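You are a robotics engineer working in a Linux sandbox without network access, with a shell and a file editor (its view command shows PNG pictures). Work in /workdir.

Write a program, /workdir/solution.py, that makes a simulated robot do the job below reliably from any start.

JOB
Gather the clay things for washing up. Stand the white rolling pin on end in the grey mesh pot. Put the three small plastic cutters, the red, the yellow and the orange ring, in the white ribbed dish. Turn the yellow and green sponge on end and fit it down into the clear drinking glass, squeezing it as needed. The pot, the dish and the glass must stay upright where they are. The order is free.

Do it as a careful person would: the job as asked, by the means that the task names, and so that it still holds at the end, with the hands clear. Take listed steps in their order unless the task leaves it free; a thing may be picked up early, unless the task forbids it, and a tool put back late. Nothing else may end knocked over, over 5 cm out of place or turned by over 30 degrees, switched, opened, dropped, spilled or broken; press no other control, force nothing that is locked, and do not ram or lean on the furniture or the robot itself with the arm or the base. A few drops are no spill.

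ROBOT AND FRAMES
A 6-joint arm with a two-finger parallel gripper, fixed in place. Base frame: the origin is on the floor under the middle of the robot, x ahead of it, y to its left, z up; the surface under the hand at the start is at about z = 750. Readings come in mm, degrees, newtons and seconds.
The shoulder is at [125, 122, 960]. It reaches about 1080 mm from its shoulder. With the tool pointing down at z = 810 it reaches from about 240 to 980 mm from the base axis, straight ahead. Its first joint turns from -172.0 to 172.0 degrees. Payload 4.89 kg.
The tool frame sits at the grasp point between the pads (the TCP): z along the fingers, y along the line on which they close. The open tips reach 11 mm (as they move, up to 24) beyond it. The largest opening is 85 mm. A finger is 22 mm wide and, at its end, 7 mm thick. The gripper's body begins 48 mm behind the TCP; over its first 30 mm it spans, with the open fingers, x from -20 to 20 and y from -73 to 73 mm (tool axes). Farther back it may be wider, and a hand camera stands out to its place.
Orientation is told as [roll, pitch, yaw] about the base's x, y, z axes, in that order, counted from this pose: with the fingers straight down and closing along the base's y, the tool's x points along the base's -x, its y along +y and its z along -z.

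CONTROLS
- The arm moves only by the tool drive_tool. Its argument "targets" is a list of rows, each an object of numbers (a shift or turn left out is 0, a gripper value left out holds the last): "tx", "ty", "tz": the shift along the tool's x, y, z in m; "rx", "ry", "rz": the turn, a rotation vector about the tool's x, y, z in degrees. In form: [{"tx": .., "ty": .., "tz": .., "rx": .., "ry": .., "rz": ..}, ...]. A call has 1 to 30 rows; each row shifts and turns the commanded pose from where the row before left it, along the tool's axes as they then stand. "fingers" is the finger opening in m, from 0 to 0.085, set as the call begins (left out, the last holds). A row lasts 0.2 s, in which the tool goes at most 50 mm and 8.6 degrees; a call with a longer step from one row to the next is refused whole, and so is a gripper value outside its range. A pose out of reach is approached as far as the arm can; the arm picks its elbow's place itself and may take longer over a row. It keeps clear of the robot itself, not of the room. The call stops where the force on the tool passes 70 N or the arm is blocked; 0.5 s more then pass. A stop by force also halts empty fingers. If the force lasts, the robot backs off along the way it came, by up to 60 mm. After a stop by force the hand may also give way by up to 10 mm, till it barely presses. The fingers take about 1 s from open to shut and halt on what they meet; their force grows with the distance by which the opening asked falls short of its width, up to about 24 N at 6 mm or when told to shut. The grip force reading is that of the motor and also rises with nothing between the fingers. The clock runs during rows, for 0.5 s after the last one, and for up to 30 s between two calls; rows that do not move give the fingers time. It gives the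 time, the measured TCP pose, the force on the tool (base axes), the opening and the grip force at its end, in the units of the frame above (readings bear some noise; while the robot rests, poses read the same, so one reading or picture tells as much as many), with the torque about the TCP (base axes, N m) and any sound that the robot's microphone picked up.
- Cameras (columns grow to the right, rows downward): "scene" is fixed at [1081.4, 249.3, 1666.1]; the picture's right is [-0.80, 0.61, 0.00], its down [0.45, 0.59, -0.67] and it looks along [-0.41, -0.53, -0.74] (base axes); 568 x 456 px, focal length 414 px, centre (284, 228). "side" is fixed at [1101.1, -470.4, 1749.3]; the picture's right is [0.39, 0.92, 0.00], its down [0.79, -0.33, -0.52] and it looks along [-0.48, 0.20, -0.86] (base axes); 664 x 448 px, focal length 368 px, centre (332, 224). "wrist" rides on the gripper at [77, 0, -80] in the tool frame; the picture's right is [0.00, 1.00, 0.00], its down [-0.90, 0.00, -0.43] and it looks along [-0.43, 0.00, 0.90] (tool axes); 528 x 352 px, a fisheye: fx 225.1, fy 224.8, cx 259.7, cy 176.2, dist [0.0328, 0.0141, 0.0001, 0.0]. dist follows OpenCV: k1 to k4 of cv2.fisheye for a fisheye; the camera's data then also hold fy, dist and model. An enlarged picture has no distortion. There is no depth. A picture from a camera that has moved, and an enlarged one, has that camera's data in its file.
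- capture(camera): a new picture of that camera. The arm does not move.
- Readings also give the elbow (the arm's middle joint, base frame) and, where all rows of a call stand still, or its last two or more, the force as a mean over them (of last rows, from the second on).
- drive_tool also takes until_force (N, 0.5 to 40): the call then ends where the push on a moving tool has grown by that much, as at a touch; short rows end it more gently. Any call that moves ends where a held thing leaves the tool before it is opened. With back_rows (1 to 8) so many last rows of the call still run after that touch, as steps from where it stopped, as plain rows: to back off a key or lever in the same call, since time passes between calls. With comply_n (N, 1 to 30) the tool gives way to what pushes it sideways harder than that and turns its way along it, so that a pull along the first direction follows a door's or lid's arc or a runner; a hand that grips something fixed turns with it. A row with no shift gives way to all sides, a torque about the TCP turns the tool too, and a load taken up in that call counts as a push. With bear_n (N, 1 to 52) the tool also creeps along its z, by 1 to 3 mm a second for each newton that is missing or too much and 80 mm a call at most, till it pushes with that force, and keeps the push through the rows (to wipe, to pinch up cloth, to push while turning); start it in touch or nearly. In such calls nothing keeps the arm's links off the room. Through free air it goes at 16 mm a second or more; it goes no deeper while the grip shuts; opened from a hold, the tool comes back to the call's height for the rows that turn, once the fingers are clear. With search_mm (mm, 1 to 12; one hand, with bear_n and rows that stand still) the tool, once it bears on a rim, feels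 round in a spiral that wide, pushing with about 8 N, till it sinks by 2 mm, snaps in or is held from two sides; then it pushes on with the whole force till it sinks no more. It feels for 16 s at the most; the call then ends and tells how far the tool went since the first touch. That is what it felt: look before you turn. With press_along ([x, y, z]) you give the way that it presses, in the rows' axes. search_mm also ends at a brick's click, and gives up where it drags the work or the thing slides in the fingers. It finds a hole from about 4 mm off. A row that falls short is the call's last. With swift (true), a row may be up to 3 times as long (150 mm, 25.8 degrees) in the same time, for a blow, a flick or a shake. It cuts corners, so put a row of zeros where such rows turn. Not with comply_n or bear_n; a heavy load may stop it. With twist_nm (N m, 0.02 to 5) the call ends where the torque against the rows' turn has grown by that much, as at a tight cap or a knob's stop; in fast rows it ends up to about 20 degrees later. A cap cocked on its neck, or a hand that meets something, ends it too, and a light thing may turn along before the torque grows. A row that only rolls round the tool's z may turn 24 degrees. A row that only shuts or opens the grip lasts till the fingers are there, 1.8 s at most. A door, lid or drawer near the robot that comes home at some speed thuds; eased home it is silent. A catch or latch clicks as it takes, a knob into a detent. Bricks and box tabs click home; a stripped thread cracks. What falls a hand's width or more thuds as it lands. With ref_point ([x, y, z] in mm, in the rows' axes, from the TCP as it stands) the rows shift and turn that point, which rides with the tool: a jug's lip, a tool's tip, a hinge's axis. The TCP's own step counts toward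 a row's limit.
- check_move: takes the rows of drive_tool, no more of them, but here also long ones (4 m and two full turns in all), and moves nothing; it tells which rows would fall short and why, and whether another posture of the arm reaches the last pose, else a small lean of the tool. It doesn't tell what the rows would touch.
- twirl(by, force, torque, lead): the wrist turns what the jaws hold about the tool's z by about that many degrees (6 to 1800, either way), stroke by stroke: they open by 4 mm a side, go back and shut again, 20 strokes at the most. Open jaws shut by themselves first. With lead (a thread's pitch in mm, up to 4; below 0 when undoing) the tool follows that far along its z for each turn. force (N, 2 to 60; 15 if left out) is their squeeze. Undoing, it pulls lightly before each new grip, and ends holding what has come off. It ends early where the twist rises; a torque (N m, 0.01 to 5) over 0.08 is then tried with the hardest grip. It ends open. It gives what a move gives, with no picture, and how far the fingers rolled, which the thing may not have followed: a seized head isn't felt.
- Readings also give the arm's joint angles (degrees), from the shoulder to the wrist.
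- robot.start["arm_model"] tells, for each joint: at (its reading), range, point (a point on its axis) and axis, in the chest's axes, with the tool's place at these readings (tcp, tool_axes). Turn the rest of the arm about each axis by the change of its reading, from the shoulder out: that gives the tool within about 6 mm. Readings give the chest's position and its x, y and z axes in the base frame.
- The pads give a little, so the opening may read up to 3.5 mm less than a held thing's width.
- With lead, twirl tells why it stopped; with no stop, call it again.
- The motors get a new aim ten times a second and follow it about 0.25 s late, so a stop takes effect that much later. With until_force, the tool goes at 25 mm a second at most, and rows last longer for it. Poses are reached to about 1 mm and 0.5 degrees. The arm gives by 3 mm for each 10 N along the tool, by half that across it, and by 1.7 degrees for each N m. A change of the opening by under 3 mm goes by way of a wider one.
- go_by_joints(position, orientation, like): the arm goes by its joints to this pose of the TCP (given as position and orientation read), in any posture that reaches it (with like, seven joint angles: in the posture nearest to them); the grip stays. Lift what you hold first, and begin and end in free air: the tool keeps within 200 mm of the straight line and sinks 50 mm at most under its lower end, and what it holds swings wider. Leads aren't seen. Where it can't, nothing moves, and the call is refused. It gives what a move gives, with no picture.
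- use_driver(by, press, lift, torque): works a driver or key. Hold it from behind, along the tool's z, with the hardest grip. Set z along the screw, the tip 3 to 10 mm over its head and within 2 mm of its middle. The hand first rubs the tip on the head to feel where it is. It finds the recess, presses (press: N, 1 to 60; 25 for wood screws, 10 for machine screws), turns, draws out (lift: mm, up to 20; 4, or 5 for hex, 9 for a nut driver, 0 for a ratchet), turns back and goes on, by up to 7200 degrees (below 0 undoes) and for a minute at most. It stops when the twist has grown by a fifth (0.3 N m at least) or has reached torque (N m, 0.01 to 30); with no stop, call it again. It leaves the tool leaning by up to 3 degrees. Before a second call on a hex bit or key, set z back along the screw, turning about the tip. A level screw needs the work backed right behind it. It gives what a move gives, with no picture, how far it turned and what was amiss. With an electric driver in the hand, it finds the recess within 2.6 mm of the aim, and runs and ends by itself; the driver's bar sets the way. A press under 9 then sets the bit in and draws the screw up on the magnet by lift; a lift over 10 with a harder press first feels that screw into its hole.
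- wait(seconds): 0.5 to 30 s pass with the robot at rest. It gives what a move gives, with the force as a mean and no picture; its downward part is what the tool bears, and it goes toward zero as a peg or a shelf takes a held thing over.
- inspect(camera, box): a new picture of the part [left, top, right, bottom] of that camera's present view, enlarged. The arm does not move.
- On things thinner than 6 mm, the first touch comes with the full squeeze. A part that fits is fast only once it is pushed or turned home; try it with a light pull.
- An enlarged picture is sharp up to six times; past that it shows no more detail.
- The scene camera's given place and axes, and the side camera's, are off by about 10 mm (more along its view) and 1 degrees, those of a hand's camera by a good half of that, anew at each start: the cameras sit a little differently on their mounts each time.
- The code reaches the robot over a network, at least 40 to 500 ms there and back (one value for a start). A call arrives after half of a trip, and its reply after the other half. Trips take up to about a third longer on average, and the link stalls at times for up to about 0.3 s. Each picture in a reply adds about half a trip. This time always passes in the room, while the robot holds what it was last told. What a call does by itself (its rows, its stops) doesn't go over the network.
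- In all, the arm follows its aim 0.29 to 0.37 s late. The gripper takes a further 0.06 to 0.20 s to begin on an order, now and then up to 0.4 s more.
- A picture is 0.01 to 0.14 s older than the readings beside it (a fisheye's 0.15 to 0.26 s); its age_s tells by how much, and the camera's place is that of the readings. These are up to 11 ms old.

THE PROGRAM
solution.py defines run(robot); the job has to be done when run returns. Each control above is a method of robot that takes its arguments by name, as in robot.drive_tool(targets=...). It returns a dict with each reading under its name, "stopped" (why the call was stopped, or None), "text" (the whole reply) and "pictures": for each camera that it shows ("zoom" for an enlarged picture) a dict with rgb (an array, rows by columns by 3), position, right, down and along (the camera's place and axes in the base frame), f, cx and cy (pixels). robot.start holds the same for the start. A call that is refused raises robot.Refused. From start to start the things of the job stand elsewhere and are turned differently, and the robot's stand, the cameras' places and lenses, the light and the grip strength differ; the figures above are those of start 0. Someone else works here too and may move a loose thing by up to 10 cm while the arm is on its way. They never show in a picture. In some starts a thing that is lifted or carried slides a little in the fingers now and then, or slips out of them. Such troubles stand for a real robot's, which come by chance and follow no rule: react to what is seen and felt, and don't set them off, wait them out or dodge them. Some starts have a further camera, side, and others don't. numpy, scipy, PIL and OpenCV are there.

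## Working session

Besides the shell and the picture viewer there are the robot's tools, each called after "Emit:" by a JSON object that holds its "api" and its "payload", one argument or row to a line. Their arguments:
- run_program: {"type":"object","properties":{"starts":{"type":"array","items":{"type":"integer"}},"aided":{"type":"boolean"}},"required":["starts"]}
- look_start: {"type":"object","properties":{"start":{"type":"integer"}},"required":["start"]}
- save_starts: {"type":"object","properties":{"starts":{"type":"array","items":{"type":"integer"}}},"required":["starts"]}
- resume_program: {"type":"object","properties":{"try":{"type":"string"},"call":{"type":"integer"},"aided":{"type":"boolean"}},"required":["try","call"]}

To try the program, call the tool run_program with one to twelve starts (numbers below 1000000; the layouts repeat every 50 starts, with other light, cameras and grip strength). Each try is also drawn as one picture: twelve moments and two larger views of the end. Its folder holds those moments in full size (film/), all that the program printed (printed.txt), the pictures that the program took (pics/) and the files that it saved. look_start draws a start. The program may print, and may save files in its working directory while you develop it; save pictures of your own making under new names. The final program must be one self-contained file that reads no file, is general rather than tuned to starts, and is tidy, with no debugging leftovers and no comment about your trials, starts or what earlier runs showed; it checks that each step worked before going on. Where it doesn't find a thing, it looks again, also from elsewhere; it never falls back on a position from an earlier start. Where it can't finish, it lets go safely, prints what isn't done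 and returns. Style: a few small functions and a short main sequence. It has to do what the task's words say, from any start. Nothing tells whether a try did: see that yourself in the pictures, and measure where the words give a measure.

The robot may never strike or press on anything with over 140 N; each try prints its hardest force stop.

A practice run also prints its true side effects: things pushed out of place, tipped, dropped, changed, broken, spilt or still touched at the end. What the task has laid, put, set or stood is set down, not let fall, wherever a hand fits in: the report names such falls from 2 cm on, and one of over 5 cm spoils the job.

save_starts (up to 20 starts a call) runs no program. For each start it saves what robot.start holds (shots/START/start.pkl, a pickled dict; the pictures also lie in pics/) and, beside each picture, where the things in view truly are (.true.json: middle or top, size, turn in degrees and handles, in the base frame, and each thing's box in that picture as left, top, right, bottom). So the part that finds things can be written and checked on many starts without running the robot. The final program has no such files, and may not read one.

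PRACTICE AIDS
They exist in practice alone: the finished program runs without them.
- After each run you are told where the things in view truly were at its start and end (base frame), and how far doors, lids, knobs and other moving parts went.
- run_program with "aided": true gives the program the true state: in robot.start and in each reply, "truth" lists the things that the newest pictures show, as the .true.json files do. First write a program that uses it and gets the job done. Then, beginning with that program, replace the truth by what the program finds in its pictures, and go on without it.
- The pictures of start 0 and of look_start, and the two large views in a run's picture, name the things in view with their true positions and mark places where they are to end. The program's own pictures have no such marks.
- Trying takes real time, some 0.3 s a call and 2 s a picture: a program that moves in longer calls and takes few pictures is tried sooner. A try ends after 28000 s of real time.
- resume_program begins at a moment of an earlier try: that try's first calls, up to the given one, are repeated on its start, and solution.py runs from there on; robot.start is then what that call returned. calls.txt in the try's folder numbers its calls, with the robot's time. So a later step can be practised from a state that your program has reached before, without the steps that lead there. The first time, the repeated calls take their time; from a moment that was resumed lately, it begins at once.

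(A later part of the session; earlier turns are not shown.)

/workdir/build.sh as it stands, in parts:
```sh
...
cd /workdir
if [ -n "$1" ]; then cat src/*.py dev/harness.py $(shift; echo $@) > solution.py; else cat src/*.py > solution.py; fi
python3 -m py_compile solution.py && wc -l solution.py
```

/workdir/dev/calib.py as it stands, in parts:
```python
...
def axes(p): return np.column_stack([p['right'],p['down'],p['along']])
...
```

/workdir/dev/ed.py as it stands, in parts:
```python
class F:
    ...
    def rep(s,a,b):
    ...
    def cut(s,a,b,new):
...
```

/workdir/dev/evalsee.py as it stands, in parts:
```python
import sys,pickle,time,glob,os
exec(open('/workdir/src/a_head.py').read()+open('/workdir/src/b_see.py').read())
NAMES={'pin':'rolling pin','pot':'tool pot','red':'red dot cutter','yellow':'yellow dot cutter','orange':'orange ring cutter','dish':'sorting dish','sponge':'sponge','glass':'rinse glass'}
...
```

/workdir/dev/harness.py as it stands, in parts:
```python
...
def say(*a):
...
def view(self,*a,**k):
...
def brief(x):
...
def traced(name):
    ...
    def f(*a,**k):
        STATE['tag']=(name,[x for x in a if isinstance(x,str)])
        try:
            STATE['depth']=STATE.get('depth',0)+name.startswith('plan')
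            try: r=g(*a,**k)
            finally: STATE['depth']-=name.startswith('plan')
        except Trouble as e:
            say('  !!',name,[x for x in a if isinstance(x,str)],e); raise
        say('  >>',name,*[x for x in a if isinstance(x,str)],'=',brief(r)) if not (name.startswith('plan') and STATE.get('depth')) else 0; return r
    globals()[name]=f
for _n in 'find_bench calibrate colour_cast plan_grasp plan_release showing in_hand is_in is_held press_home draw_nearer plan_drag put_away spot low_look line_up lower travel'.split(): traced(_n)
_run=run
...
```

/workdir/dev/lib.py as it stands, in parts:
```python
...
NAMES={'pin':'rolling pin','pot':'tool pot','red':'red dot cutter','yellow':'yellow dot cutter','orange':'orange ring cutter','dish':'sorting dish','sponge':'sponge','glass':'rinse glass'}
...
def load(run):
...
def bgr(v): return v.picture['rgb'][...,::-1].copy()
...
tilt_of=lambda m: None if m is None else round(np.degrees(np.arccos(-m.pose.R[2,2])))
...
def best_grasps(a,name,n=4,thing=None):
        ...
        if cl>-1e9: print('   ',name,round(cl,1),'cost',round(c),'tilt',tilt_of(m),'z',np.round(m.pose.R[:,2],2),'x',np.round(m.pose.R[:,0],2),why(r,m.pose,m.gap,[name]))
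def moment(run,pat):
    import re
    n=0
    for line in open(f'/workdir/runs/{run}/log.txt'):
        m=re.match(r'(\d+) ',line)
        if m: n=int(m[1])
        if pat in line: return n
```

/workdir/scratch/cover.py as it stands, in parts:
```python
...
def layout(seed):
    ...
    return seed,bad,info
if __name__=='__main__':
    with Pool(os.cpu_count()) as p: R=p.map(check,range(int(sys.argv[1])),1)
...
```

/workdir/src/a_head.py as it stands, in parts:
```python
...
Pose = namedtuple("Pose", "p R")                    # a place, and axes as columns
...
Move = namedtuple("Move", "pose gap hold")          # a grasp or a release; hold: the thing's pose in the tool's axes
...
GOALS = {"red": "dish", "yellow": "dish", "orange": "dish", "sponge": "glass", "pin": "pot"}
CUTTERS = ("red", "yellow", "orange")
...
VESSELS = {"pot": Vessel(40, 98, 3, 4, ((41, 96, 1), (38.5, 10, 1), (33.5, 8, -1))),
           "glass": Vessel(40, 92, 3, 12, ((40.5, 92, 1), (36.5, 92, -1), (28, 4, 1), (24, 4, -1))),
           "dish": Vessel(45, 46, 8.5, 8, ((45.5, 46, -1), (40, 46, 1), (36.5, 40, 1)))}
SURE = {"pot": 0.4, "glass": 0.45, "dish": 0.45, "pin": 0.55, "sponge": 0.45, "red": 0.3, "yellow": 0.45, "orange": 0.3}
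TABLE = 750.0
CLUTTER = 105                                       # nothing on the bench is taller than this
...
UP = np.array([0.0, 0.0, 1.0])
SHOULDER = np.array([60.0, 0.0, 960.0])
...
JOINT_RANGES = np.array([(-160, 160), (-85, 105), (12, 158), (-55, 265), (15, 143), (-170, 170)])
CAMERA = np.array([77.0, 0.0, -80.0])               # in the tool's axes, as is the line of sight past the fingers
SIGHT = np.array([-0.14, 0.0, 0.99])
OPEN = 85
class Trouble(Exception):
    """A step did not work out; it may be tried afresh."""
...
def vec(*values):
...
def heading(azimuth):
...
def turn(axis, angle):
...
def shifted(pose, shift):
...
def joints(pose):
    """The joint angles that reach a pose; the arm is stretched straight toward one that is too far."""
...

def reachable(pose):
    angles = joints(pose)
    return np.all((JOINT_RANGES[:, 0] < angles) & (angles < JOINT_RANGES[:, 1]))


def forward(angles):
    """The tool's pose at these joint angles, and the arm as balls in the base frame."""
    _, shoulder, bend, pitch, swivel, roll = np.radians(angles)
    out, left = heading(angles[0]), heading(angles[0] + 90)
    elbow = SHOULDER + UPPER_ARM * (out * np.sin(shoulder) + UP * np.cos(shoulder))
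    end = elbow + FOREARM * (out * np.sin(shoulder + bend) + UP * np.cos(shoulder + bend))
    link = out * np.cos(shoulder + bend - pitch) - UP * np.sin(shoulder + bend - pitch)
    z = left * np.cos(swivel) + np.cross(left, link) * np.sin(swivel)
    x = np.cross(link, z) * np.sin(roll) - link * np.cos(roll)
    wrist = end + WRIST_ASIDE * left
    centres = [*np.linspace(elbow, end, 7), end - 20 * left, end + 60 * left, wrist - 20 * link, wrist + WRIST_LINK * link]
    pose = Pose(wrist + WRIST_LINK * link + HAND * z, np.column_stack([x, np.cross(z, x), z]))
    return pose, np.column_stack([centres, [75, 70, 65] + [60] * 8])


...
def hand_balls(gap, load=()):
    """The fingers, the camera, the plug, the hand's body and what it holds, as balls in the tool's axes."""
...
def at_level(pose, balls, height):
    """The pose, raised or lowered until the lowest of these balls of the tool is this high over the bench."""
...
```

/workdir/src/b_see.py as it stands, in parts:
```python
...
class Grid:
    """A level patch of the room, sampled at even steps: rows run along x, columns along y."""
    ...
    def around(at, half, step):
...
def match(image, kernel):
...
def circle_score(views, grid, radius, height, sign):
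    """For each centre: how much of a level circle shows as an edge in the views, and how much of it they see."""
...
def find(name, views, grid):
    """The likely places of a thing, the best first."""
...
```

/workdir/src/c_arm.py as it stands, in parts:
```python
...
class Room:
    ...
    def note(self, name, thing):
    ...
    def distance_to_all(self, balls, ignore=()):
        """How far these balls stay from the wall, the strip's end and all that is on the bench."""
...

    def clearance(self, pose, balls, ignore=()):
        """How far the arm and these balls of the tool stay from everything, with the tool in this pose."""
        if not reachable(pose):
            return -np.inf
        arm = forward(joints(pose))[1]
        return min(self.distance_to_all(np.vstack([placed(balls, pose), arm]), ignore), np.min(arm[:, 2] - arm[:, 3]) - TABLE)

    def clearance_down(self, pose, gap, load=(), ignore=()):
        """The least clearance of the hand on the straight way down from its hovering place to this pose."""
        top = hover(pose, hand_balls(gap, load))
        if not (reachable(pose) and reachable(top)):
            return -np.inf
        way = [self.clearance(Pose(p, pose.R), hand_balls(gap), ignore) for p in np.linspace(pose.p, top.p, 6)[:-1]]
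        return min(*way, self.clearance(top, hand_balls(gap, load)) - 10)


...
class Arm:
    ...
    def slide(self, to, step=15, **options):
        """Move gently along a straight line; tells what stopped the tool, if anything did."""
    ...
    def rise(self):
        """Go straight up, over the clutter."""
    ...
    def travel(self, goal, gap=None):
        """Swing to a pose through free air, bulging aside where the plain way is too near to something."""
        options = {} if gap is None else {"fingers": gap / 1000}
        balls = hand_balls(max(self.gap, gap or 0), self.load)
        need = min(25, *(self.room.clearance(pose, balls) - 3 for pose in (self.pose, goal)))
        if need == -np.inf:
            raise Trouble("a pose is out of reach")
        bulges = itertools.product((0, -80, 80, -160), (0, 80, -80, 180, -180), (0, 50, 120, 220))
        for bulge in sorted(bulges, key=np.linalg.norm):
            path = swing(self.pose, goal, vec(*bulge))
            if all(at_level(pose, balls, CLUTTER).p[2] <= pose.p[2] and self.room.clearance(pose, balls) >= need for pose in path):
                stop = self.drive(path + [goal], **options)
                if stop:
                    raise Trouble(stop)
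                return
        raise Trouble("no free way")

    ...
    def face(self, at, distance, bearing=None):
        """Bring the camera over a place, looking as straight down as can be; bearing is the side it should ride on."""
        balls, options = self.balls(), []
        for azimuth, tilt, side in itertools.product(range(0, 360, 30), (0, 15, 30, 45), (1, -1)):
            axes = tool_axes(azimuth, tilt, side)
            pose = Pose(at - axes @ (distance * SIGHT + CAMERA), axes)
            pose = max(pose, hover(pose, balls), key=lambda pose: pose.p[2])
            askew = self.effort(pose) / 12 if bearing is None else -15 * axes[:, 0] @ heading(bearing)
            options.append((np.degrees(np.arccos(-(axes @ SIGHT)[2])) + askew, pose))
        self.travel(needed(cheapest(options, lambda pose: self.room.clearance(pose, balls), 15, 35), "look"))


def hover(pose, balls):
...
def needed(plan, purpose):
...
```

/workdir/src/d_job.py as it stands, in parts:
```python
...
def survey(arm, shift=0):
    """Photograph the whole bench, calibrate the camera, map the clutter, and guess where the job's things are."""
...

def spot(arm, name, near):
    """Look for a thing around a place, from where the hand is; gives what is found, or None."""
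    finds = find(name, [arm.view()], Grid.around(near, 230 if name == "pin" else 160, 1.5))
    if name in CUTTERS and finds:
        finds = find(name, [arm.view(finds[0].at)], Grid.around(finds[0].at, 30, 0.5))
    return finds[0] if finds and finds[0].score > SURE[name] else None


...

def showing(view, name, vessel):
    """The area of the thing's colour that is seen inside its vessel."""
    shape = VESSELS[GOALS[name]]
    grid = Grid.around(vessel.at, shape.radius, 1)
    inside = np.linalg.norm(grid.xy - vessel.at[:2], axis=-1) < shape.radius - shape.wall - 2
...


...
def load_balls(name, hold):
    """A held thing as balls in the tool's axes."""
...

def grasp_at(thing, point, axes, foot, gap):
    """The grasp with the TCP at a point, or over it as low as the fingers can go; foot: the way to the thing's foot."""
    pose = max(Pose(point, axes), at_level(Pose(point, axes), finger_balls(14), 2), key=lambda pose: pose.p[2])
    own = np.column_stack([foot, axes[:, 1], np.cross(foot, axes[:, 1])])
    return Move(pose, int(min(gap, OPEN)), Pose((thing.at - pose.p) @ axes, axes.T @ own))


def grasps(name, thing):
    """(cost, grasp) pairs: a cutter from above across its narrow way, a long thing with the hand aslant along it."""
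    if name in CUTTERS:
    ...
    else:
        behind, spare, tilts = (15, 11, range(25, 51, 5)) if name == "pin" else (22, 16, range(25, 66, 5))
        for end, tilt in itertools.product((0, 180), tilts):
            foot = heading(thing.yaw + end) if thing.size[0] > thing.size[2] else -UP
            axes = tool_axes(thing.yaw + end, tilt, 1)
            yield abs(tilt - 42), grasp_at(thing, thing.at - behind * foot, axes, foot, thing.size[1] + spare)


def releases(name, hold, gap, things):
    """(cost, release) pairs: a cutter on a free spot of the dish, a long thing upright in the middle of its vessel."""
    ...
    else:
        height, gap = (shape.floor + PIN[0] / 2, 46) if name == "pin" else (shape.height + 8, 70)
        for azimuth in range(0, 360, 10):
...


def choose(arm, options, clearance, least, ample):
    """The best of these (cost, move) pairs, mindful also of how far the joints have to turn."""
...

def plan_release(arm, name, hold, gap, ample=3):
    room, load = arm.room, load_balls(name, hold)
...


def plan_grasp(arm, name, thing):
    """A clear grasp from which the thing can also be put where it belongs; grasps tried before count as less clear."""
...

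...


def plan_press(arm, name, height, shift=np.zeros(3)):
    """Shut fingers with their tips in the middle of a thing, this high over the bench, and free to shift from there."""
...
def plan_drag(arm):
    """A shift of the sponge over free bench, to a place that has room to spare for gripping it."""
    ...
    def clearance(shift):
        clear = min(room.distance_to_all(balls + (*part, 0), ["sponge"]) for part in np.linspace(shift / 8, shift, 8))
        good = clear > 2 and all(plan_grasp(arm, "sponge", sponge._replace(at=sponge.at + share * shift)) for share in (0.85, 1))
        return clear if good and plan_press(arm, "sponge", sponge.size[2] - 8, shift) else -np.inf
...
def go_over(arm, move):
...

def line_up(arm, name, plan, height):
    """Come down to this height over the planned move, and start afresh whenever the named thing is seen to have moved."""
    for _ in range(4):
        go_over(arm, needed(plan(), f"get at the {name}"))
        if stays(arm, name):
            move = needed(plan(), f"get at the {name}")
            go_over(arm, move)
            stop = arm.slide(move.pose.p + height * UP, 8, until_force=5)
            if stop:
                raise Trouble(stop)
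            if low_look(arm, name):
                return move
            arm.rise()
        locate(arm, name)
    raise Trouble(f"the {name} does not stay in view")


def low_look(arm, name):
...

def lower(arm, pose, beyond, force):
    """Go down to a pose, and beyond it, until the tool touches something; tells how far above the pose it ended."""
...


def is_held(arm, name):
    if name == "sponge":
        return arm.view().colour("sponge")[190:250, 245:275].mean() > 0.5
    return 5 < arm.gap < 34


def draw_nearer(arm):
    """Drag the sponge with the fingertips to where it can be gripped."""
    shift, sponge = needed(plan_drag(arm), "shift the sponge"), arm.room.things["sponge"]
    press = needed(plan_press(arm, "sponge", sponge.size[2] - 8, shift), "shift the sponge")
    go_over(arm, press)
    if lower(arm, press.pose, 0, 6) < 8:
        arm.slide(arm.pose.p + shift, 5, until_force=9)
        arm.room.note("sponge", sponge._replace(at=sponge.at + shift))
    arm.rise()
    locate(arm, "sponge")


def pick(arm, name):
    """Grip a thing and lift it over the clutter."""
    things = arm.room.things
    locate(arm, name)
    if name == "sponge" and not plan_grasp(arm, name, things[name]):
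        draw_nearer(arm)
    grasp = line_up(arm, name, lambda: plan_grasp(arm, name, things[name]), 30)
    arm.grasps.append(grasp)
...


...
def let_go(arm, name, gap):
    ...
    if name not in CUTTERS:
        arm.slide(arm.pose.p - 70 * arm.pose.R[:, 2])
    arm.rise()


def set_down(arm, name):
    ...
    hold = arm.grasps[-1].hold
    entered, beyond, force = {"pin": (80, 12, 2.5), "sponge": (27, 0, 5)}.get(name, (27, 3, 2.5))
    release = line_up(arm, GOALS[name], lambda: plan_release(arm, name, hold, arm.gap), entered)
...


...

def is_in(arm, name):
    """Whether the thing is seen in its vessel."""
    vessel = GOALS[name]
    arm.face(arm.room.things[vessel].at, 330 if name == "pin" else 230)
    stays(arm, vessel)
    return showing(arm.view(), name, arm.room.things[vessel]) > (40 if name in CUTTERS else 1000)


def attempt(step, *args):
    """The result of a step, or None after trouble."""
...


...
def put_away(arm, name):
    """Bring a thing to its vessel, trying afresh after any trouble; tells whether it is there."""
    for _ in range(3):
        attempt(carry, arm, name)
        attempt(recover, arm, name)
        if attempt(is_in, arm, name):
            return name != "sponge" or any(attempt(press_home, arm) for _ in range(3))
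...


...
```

View /workdir/scratch/h.png

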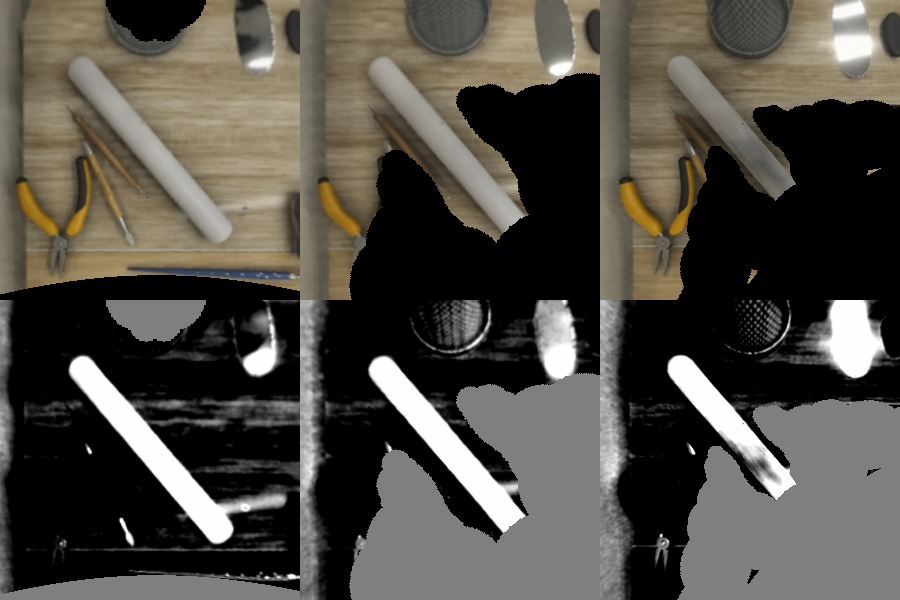

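```bash
cd /workdir && for s in 1 15 2 28 3; do echo == $s; grep "inhand sponge" runs/019_start$s/log.txt | cut -c21-38 | tr '\n' ' '; echo; done; W=150 tools/lg 019_start3 "line_up sponge" "put_away sponge" | grep -v "plan_\|spot"
```

```text
== 1
[ 3.6 -0.   9. ] a [ 3.8 -0.2  8.2] a [ 3.7 -1.2  8.8] a [ 2.2 -0.8  8.7] a [ 4.3 -0.2  6.3] a [15.8 -0.1  0.8] a 
== 15
[ 5.  -0.4  8.3] a [ 4.6 -0.   9. ] a [ 5.6 -0.7  8.6] a [ 5.3 -0.5  7.2] a [ 4.3 -0.8  6.6] a [3.5 0.5 0.4] ax [ 
== 2
[ 5.6 -0.3  8. ] a [5.9 0.  8. ] ax [ [6.  0.1 7.9] ax [ [ 6.3 -0.2  6.1] a [ 6.3 -0.3  5.3] a [13.9 -0.1  0.3] a 
== 28
[4.  0.4 7.4] ax [ [ 4.3 -0.2  7.2] a [3.2 0.7 7.2] ax [ [ 3.1 -0.   7.6] a [ 3.4 -0.3  5.8] a [15.4 -0.   0.4] a 
== 3
[6.8 0.  9.1] ax [ [7.  0.3 8.7] ax [ [6.9 0.2 8.6] ax [ [5.3 0.4 8.2] ax [ [ 6.9 -0.7  6.6] a [15.5  0.6  1.4] a 
  >> line_up sponge = [Pose([756.5 132.9 776.7] z[-0.64 -0.03 -0.77] x[-0.77 -0.03  0.64]) 76 ..
114 t262.2 cpu3.8 rows8 {'until_force': 4} [757.4, 132.3, 776.2] [0, 40, 2] F [0.0, -0.2, -1.2] gap 75.9 0.0   
  >> lower = -0.09
115 t264.7 cpu0.0 rows1 {'fingers': 0.03} [758.0, 132.7, 779.1] [0, 40, 2] F [0.5, -0.5, 7.3] gap 32.0 12.2   
      truth sponge [730.0, 132.0, 766.0] None None 782.0
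116 t267.4 cpu0.0 rows9  [757.8, 132.9, 905.8] [0, 40, 2] F [0.3, -0.4, -0.5] gap 31.4 9.5   
      truth sponge [729.0, 132.0, 886.0] None None 906.0
      inhand sponge [6.8 0.  9.1] ax [ 0.98  0.02 -0.2 ]
  >> is_held sponge = True
118 t273.9 cpu0.3 rows25  [884.4, -27.9, 947.0] [0, -50, -80] F [0.1, -0.5, 0.1] gap 31.4 9.1   
      truth sponge [888.0, -47.0, 918.0] None None 968.0
      inhand sponge [7.  0.3 8.7] ax [ 0.   -1.    0.01]
120 t276.3 cpu0.4 rows4  [884.4, -28.0, 946.9] [0, -50, -80] F [0.0, 0.2, -0.5] gap 31.4 9.5   
      inhand sponge [6.9 0.2 8.6] ax [ 0.   -1.    0.01]
121 t279.1 cpu0.0 rows7 {'until_force': 5} [884.3, -26.4, 899.3] [0, -50, -80] F [-0.8, 0.1, 1.3] gap 31.4 9.2   
      truth sponge [888.0, -45.0, 872.0] None None 921.0
      inhand sponge [5.3 0.4 8.2] ax [ 0.05 -1.   -0.03]
  >> low_look glass = True
  >> line_up glass = [Pose([884.6 -27.  872. ] z[ 0.13 -0.75 -0.64] x[-0.11  0.63 -0.77]) 70 ..
123 t281.9 cpu0.3 rows7 {'until_force': 5} [884.7, -26.8, 872.9] [0, -50, -80] F [-0.1, 0.8, 0.8] gap 31.4 9.5   
      truth sponge [887.0, -44.0, 844.0] None None 894.0
      inhand sponge [ 6.9 -0.7  6.6] ax [ 0.   -1.    0.01]
  >> lower = 0.18
  >> is_held sponge = True
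125 t283.9 cpu0.0 rows1 {'fingers': 0.07} [884.3, -27.2, 872.5] [0, -50, -80] F [-0.5, 0.3, 0.3] gap 70.4 0.1   
      truth sponge [887.0, -39.0, 835.0] None None 883.0
      inhand sponge [15.5  0.6  1.4] ax [ 0.72 -0.7   0.01]
126 t285.8 cpu0.0 rows5  [875.3, 25.9, 917.9] [0, -50, -80] F [-0.2, 0.5, 0.3] gap 70.4 0.1   
127 t290.9 cpu0.3 rows20  [816.6, -77.7, 972.7] [0, 15, -150] F [0.1, -0.3, 0.4] gap 70.4 0.1   
  >> showing sponge = 2229.73
  >> is_in sponge = True
130 t293.9 cpu0.3 rows5 {'fingers': 0.0} [886.7, -37.9, 948.9] [0, 0, -160] F [0.0, 0.3, 0.2] gap 0.0 32.4   
131 t298.9 cpu0.0 rows21 {'until_force': 8} [886.8, -37.8, 871.1] [0, 0, -160] F [-0.1, 0.3, 3.8] gap 0.0 32.9   
      truth sponge [886.0, -38.0, 807.0] None None 852.0
  >> lower = 0.31
132 t301.0 cpu0.0 rows6  [887.3, -37.7, 949.6] [0, 0, -160] F [-0.4, -0.3, 0.1] gap 0.0 32.9   
  >> press_home = True
  >> put_away sponge = True
```

```bash
cd /workdir && cat > scratch/t3.py <<'EOF'
exec(open('/workdir/dev/lib.py').read())
ims=[]
for run in sorted(glob.glob('/workdir/runs/019_*')):
    run=os.path.basename(run); D=load(run); out=[]
    import re
    L=open(f'/workdir/runs/{run}/log.txt').read().split('\n'); n=0; lows=[]
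    for l in L:
        m=re.match(r'(\d+) capture',l)
        if m: n=int(m[1])
        if 'low_look' in l and l.split()[2] in VESSELS: lows.append((n,l.split()[2]))
    for n,name in lows:
        v,l=[(v,l) for v,l in zip(D['views'],D['log']) if l['n']==n][0]
        c=vec(*l['truth'][NAMES[name]]['centre']); g=Grid.around(c,130,1.5); ves=VESSELS[name]
        edges,seen=np.sum([circle_score([v],g,*k) for k in ves.circles],axis=0); sc=edges/(seen+0.15*len(ves.circles))
        d=np.linalg.norm(g.xy-c[:2],axis=-1); loc=ndimage.maximum_filter(sc,9)
        out.append(f"{name} {sc[d<6].max():.2f} else {sc[d>15].max():.2f} p90 {np.percentile(loc[d>20],90):.2f} seen {seen[d<2].mean()/len(ves.circles):.2f}")
        if sc[d<6].max()<0.46: im=bgr(v); im[~v.free]//=2; ims.append(im)
    print(run,*out,sep='\n   ')
ims=[cv2.resize(i,None,fx=.75,fy=.75) for i in ims[:8]]
while len(ims)%4: ims.append(ims[0]*0)
cv2.imwrite('/workdir/scratch/h.png',np.vstack([np.hstack(ims[i:i+4]) for i in range(0,len(ims),4)]))
EOF
timeout 400 python3 scratch/t3.py
```

```text
019_start1
   dish 0.58 else 0.37 p90 0.16 seen 0.45
   dish 0.67 else 0.26 p90 0.14 seen 0.54
   dish 0.60 else 0.26 p90 0.15 seen 0.67
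   glass 0.49 else 0.21 p90 0.12 seen 0.64
   pot 0.45 else 0.30 p90 0.17 seen 0.61
019_start12
   dish 0.65 else 0.37 p90 0.15 seen 0.44
   dish 0.42 else 0.26 p90 0.16 seen 0.52
   dish 0.60 else 0.27 p90 0.16 seen 0.69
   glass 0.51 else 0.25 p90 0.12 seen 0.39
019_start15
   dish 0.26 else 0.24 p90 0.14 seen 0.72
   dish 0.44 else 0.28 p90 0.14 seen 0.66
   dish 0.33 else 0.25 p90 0.14 seen 0.74
   glass 0.62 else 0.27 p90 0.13 seen 0.63
   pot 0.55 else 0.27 p90 0.17 seen 0.60
019_start2
   dish 0.54 else 0.30 p90 0.15 seen 0.43
   dish 0.64 else 0.26 p90 0.15 seen 0.39
   glass 0.61 else 0.28 p90 0.13 seen 0.67
   pot 0.53 else 0.32 p90 0.17 seen 0.57
019_start28
   dish 0.58 else 0.24 p90 0.12 seen 0.68
   dish 0.51 else 0.23 p90 0.12 seen 0.57
   dish 0.56 else 0.35 p90 0.14 seen 0.45
   glass 0.31 else 0.21 p90 0.12 seen 0.63
019_start3
   dish 0.63 else 0.30 p90 0.13 seen 0.63
   dish 0.52 else 0.26 p90 0.12 seen 0.55
   dish 0.63 else 0.25 p90 0.14 seen 0.42
   glass 0.38 else 0.21 p90 0.13 seen 0.65
   pot 0.44 else 0.31 p90 0.16 seen 0.61
```

View /workdir/scratch/h.png

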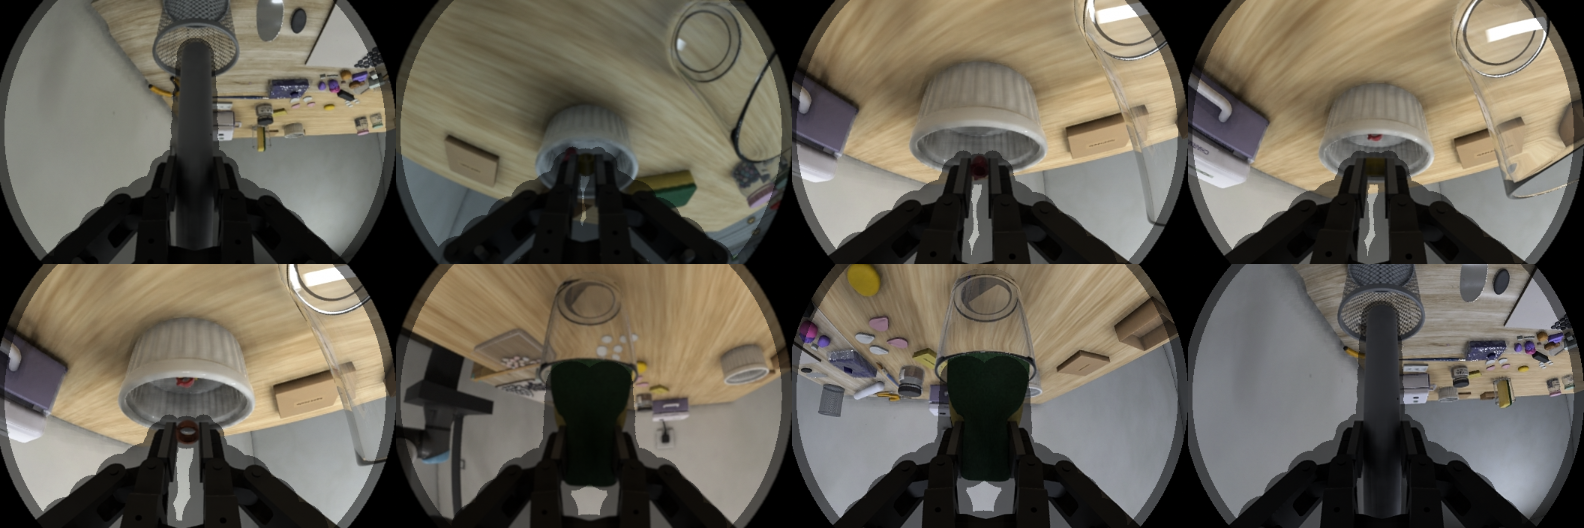

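```bash
cd /workdir && cat > scratch/e.py <<'EOF'
exec(open('/workdir/dev/ed.py').read())
f=F('src/a_head.py')
f.cut('def reachable','def forward','''def strain(pose):
    """By how much the worst joint would be out of its range; below 0 the pose is within reach."""
    angles = joints(pose)
    return np.max([JOINT_RANGES[:, 0] - angles, angles - JOINT_RANGES[:, 1]])


''')
f.rep("SIGHT = np.array([-0.14, 0.0, 0.99])","SIGHT = np.array([-0.259, 0.0, 0.966])")
f=F('src/c_arm.py')
f.rep("def clearance(self, pose, balls, ignore=()):","def clearance(self, pose, balls, ignore=(), slack=0):")
f.rep("        if not reachable(pose):\n","        if strain(pose) > slack:\n")
f.rep("if not (reachable(pose) and reachable(top)):","if max(strain(pose), strain(top)) > 0:")
f.cut("        need = min(25,","        bulges =",'''        slack = max(0, strain(self.pose)) + 1
        need = min(25, *(self.room.clearance(pose, balls, slack=slack) - 3 for pose in (self.pose, goal)))
        if need == -np.inf:
            raise Trouble("a pose is out of reach")
''')
f.rep('''            if all(at_level(pose, balls, CLUTTER).p[2] <= pose.p[2] and self.room.clearance(pose, balls) >= need for pose in path):
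''','''            high = all(at_level(pose, balls, CLUTTER).p[2] <= pose.p[2] for pose in path)
            if high and all(self.room.clearance(pose, balls, slack=slack) >= need for pose in path):
''')
f.rep("np.degrees(np.arccos(-(axes @ SIGHT)[2]))","abs(side * tilt - 15)")
f=F('src/d_job.py')
f.cut('def spot(','def showing','''def glance(arm, name, near):
    """The likely places of a thing around a place, as seen from where the hand is."""
    return find(name, [arm.view()], Grid.around(near, 230 if name == "pin" else 160, 1.5))


def spot(arm, name, near):
    """Look at a thing from straight above, following it if it is not where expected; notes it and tells if it was seen."""
    for _ in range(3):
        arm.face(vec(*near[:2], TABLE), 390 if name == "pin" else 290)
        finds = glance(arm, name, near)
        if name in CUTTERS and finds:
            finds = find(name, [arm.view(finds[0].at)], Grid.around(finds[0].at, 30, 0.5))
        if not finds or finds[0].score < SURE[name]:
            return False
        arm.room.note(name, finds[0])
        if np.linalg.norm((finds[0].at - near)[:2]) < 15:
            break
        near = finds[0].at
    return True


def locate(arm, name):
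    """Find a thing: where it was last, at the other likely places, and then after a new survey."""
    room = arm.room
    for afresh in (False, True):
        if afresh:
            room.things.pop(name, None)
            survey(arm, shift=np.random.uniform(0, 50))
        if any(spot(arm, name, guess.at) for guess in [room.things[name]] * (name in room.things) + room.guesses[name]):
            return
    raise Trouble(f"the {name} is not to be seen")


def stays(arm, name):
    """Whether a thing still shows best at its noted place; a cutter that is hidden from here is taken to be there."""
    known = arm.room.things[name].at
    finds = glance(arm, name, known)
    best = finds[0].score if finds else 0
    there = any(np.linalg.norm(at - known) < (22 if name == "pin" else 10) and score > 0.8 * best for score, at, *_ in finds)
    return there or (name in CUTTERS and best < SURE[name])


''')
f.rep('''    return Move(pose, int(min(gap, OPEN)), Pose((thing.at - pose.p) @ axes, axes.T @ own))''','''    return Move(pose, int(min(gap, OPEN)), Pose((thing.at - pose.p) @ axes + (0, 0, push), axes.T @ own))''')
f.rep('''def grasp_at(thing, point, axes, foot, gap):
    """The grasp with the TCP at a point, or over it as low as the fingers can go; foot: the way to the thing's foot."""''','''def grasp_at(thing, point, axes, foot, gap, push=0):
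    """The grasp with the TCP at a point, or over it as low as the fingers can go.

    foot is the way to the thing's foot; push is how far the closing fingers push a soft thing ahead.
    """''')
f.rep('''        behind, spare, tilts = (15, 11, range(25, 51, 5)) if name == "pin" else (22, 16, range(25, 66, 5))
        for end, tilt in itertools.product((0, 180), tilts):''','''        behind, spare, push, flattest = (15, 11, 0, 50) if name == "pin" else (22, 16, 9, 65)
        for end, tilt in itertools.product((0, 180), range(25, flattest + 1, 5)):''')
f.rep("thing.size[1] + spare)","thing.size[1] + spare, push)")
f.rep("(shape.height + 8, 70)","(shape.height + 3, 70)")
f.cut('def plan_release','def plan_grasp','''def drawn_back(pose):
    return shifted(pose, -70 * pose.R[:, 2])


def plan_release(arm, name, hold, gap, ample=3):
    """A clear release, from which the hand can also be drawn back."""
    room, load = arm.room, load_balls(name, hold)

    def clearance(move):
        clear = room.clearance_down(move.pose, move.gap, load, [name, *CUTTERS])
        return clear if name in CUTTERS else min(clear, room.clearance_down(drawn_back(move.pose), move.gap, ignore=[name]))
    return choose(arm, releases(name, hold, gap, room.things), clearance, -2, ample)


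''')
f.rep("for share in (0.85, 1))","for share in (0.7, 1))")
f.cut('def line_up','def lower','''def line_up(arm, name, plan, height):
    """Come down to this height over the planned move, and start afresh whenever the named thing is seen to have moved."""
    for _ in range(3):
        move = needed(plan(), f"get at the {name}")
        go_over(arm, move)
        if stays(arm, name):
            stop = arm.slide(move.pose.p + height * UP, 8, until_force=5)
            if stop:
                raise Trouble(stop)
            if stays(arm, name):
                return move
            arm.rise()
        locate(arm, name)
    raise Trouble(f"the {name} does not stay in view")


''')
f.rep('''    if name == "sponge" and not plan_grasp(arm, name, things[name]):
        draw_nearer(arm)
''','''    for _ in range(3):
        if name == "sponge" and not plan_grasp(arm, name, things[name]):
            draw_nearer(arm)
''') if 0 else None
f.cut('def draw_nearer','def pick','''def draw_nearer(arm):
    """Where the sponge cannot be gripped as it lies, drag it with the fingertips to where it can."""
    for _ in range(3):
        sponge = arm.room.things["sponge"]
        if plan_grasp(arm, "sponge", sponge):
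            return
        shift = needed(plan_drag(arm), "shift the sponge")
        press = plan_press(arm, "sponge", sponge.size[2] - 8, shift)
        go_over(arm, press)
        if stays(arm, "sponge") and lower(arm, press.pose, 0, 6) < 8:
            arm.slide(arm.pose.p + shift, 5, until_force=9)
            arm.room.note("sponge", sponge._replace(at=sponge.at + 0.9 * shift))
        arm.rise()
        locate(arm, "sponge")


''')
f.rep('''    if name == "sponge" and not plan_grasp(arm, name, things[name]):
''','''    if name == "sponge":
''')
f.rep("arm.slide(arm.pose.p - 70 * arm.pose.R[:, 2])","arm.slide(drawn_back(arm.pose).p)")
f.cut('def is_in','def attempt','''def is_in(arm, name):
    """Whether the thing is seen in its vessel."""
    vessel = GOALS[name]
    spot(arm, vessel, arm.room.things[vessel].at)
    return showing(arm.view(), name, arm.room.things[vessel]) > (20 if name in CUTTERS else 1000)


''')
f.rep('"pin": (80, 12, 2.5)','"pin": (80, 30, 2.5)')
F('dev/harness.py').rep("spot low_look line_up","spot glance stays line_up").rep('''say('  >>',name,*[x for x in a if isinstance(x,str)],'=',brief(r))''','''say('  >>',name,*[x for x in a if isinstance(x,str)],'=',brief(r),brief(a[0].room.things.get(a[1])) if name=='spot' else '')''')
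F('dev/lib.py').rep("def moment(","def moment_(") if 0 else None
EOF
python3 scratch/e.py && ./build.sh dev && OMP_NUM_THREADS=1 timeout 560 python3 scratch/cover.py 60
```

```text
1012 solution.py
2 ['orange'] [ 50. 100.   0.] {'pot': [307.0, -476.0], 'orange': [341.0, -534.0], 'dish': [901.0, -41.0], 'glass': [897.0, -264.0], 'sponge': [751.0, 86.0]} 125
9 ['sponge'] [100.   0.   0.] {'pot': [309.0, -439.0], 'orange': [341.0, -521.0], 'dish': [897.0, -282.0], 'glass': [737.0, -122.0], 'sponge': [922.0, 283.0]} 101
33 ['sponge'] [100.  50.   0.] {'pot': [327.0, -459.0], 'orange': [350.0, -525.0], 'dish': [877.0, -234.0], 'glass': [732.0, -141.0], 'sponge': [904.0, 258.0]} 117
52 ['sponge'] [150.   0.   0.] {'pot': [309.0, -522.0], 'orange': [411.0, -308.0], 'dish': [882.0, -313.0], 'glass': [748.0, -20.0], 'sponge': [911.0, 146.0]} 85
bad 4 drag 21 ring [-2, -2, -1, 0, 0, 0, 0, 0, 1, 1, 1, 2, 2, 3, 3, 4, 4, 4, 4, 4, 4, 5, 5, 6, 6, 6, 6, 6, 6, 6, 7, 7, 7, 7, 8, 8, 8, 9, 9, 9, 9, 9, 9, 9, 9, 10, 11, 13, 13, 13, 14, 15, 18, 19, 22, 29, 31, 31, 33]
```

```bash
cd /workdir && cat > scratch/t2.py <<'EOF'
exec(open('/workdir/scratch/cover.py').read().replace("__name__=='__main__'","0"))
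for s in (9,33,52):
    a,off=layout(s); room=a.room; sp=room.things['sponge']; print(s,sp.at,sp.yaw,np.hypot(*(sp.at-SHOULDER)[:2]),'press',tilt_of(plan_press(a,'sponge',24)))
    balls=np.array(load_balls("sponge", Pose(sp.at, turn(UP, sp.yaw))))
    for L in (40,70,100,140,180,230):
        o=''
        for az in range(120,300,15):
            sh=L*heading(az); c=min(room.distance_to_all(balls + (*part, 0), ["sponge"]) for part in np.linspace(sh/8, sh, 8))
            o+=f'{az}:'+('x' if c<=2 else ('G' if plan_grasp(a,'sponge',sp._replace(at=sp.at+sh)) else '-')+('P' if plan_press(a,'sponge',24,sh) else '-'))+' '
        print('  ',L,o)
EOF
timeout 560 python3 scratch/t2.py
```

```text
9 [1022.46960563  283.34937387  766.        ] 101.43553600724935 1003.3118206347548 press 30
   40 120:-P 135:-P 150:-P 165:-P 180:-P 195:-P 210:-P 225:-P 240:-P 255:-P 270:-P 285:-P 
   70 120:-P 135:-P 150:-P 165:-P 180:-P 195:-P 210:-P 225:-P 240:-P 255:-P 270:-P 285:-P 
   100 120:-P 135:-P 150:-P 165:-P 180:-P 195:x 210:x 225:x 240:-P 255:-P 270:-P 285:-P 
   140 120:x 135:-- 150:-- 165:x 180:x 195:x 210:x 225:x 240:x 255:-P 270:-P 285:-P 
   180 120:x 135:x 150:x 165:x 180:x 195:x 210:x 225:x 240:x 255:-P 270:-P 285:-P 
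   230 120:x 135:x 150:x 165:x 180:x 195:x 210:x 225:x 240:x 255:GP 270:-P 285:-P 
33 [1004.17438198  307.76044717  766.        ] 117.1032955425752 993.0668438921901 press 30
   40 120:-P 135:-P 150:-P 165:-P 180:-P 195:-P 210:-P 225:-P 240:-P 255:-P 270:-P 285:-P 
   70 120:-P 135:-P 150:-P 165:-P 180:x 195:x 210:x 225:x 240:x 255:-P 270:-P 285:-P 
   100 120:-P 135:-P 150:-P 165:x 180:x 195:x 210:x 225:x 240:x 255:-P 270:-P 285:-P 
   140 120:-- 135:-- 150:x 165:x 180:x 195:x 210:x 225:x 240:x 255:-P 270:-P 285:-P 
   180 120:x 135:x 150:x 165:x 180:x 195:x 210:x 225:x 240:x 255:-P 270:GP 285:-P 
   230 120:x 135:x 150:x 165:x 180:x 195:x 210:x 225:x 240:x 255:GP 270:GP 285:-P 
52 [1060.5611429   146.48975047  766.        ] 85.28163962335506 1011.2278910657254 press 30
   40 120:-P 135:-P 150:-P 165:-P 180:-P 195:-P 210:-P 225:-P 240:-P 255:-P 270:-P 285:-P 
   70 120:-P 135:x 150:x 165:x 180:x 195:-P 210:-P 225:-P 240:-P 255:-P 270:-P 285:-P 
   100 120:x 135:x 150:x 165:x 180:x 195:GP 210:GP 225:-P 240:-P 255:-P 270:-P 285:-P 
   140 120:x 135:x 150:x 165:x 180:x 195:-P 210:-P 225:-- 240:-P 255:-P 270:-P 285:x 
   180 120:x 135:x 150:x 165:x 180:x 195:GP 210:x 225:x 240:x 255:-P 270:-P 285:x 
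   230 120:x 135:x 150:x 165:x 180:x 195:GP 210:x 225:x 240:x 255:-P 270:-P 285:x 
```

```bash
cd /workdir && cat > scratch/t2.py <<'EOF'
exec(open('/workdir/scratch/cover.py').read().replace("__name__=='__main__'","0"))
a,off=layout(52); room=a.room; sp=room.things['sponge']
for L,az in ((140,240),(140,195),(140,210),(230,255),(180,240)):
    t=sp._replace(at=sp.at+L*heading(az)); print(L,az,t.at.round(),np.hypot(*(t.at-SHOULDER)[:2]).round()); best_grasps(a,'sponge',2,t)
    print('   strain',[(tilt_of(m),round(strain(m.pose)),round(strain(hover(m.pose,hand_balls(76,load_balls('sponge',m.hold)))))) for c,m in grasps('sponge',t)])
EOF
timeout 560 python3 scratch/t2.py
```

```text
140 240 [991.  25. 766.] 931.0
   strain [(25, 12, 12), (30, 12, 12), (35, 12, 12), (40, 12, 12), (45, 12, 12), (50, 12, 12), (55, 12, 12), (60, 12, 12), (65, 12, 12), (25, 12, 12), (30, 12, 12), (35, 12, 12), (40, 12, 12), (45, 12, 12), (50, 12, 12), (55, 12, 12), (60, 12, 12), (65, 12, 12)]
140 195 [925. 110. 766.] 872.0
    sponge -10.0 cost 7 tilt 35 z [ 0.05  0.57 -0.82] x [0.07 0.82 0.57] (np.float64(-10.0), 'glass', 'up', 0, 'ball', [0.0, 0.0, -126.0, 47.0], '')
    sponge -11.4 cost 12 tilt 30 z [ 0.04  0.5  -0.87] x [0.07 0.86 0.5 ] (np.float64(-11.4), 'glass', 'up', 0, 'ball', [-44.0, 0.0, -98.0, 20.0], '')
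   strain [(25, -36, -29), (30, -37, -30), (35, -37, -31), (40, -36, -32), (45, -31, -31), (50, -26, -26), (55, -22, -22), (60, -17, -17), (65, -13, -13), (25, -13, 12), (30, -8, 12), (35, -1, 12), (40, 12, 12), (45, 12, 12), (50, 12, 12), (55, 12, 12), (60, 12, 12), (65, 12, 12)]
140 210 [939.  76. 766.] 883.0
    sponge -13.8 cost 17 tilt 25 z [ 0.03  0.42 -0.91] x [0.07 0.9  0.42] (np.float64(-13.8), 'glass', 'up', 0, 'ball', [-44.0, 0.0, -98.0, 20.0], '')
    sponge -17.7 cost 12 tilt 30 z [ 0.04  0.5  -0.87] x [0.07 0.86 0.5 ] (np.float64(-17.7), 'glass', 'up', 0, 'ball', [-44.0, 0.0, -98.0, 20.0], '')
   strain [(25, -31, -22), (30, -31, -23), (35, -31, -24), (40, -30, -24), (45, -30, -24), (50, -27, -24), (55, -22, -22), (60, -18, -18), (65, -14, -14), (25, -9, 12), (30, -4, 12), (35, 4, 12), (40, 12, 12), (45, 12, 12), (50, 12, 12), (55, 12, 12), (60, 12, 12), (65, 12, 12)]
230 255 [1001.  -76.  766.] 944.0
   strain [(25, 12, 12), (30, 12, 12), (35, 12, 12), (40, 12, 12), (45, 12, 12), (50, 12, 12), (55, 12, 12), (60, 12, 12), (65, 12, 12), (25, 12, 12), (30, 12, 12), (35, 12, 12), (40, 12, 12), (45, 12, 12), (50, 12, 12), (55, 12, 12), (60, 12, 12), (65, 12, 12)]
180 240 [971.  -9. 766.] 911.0
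   strain [(25, -10, 12), (30, -9, 12), (35, -7, 12), (40, -5, 12), (45, -2, 12), (50, 4, 12), (55, 12, 12), (60, 12, 12), (65, 12, 12), (25, 12, 12), (30, 12, 12), (35, 12, 12), (40, 12, 12), (45, 12, 12), (50, 12, 12), (55, 12, 12), (60, 12, 12), (65, 12, 12)]
```

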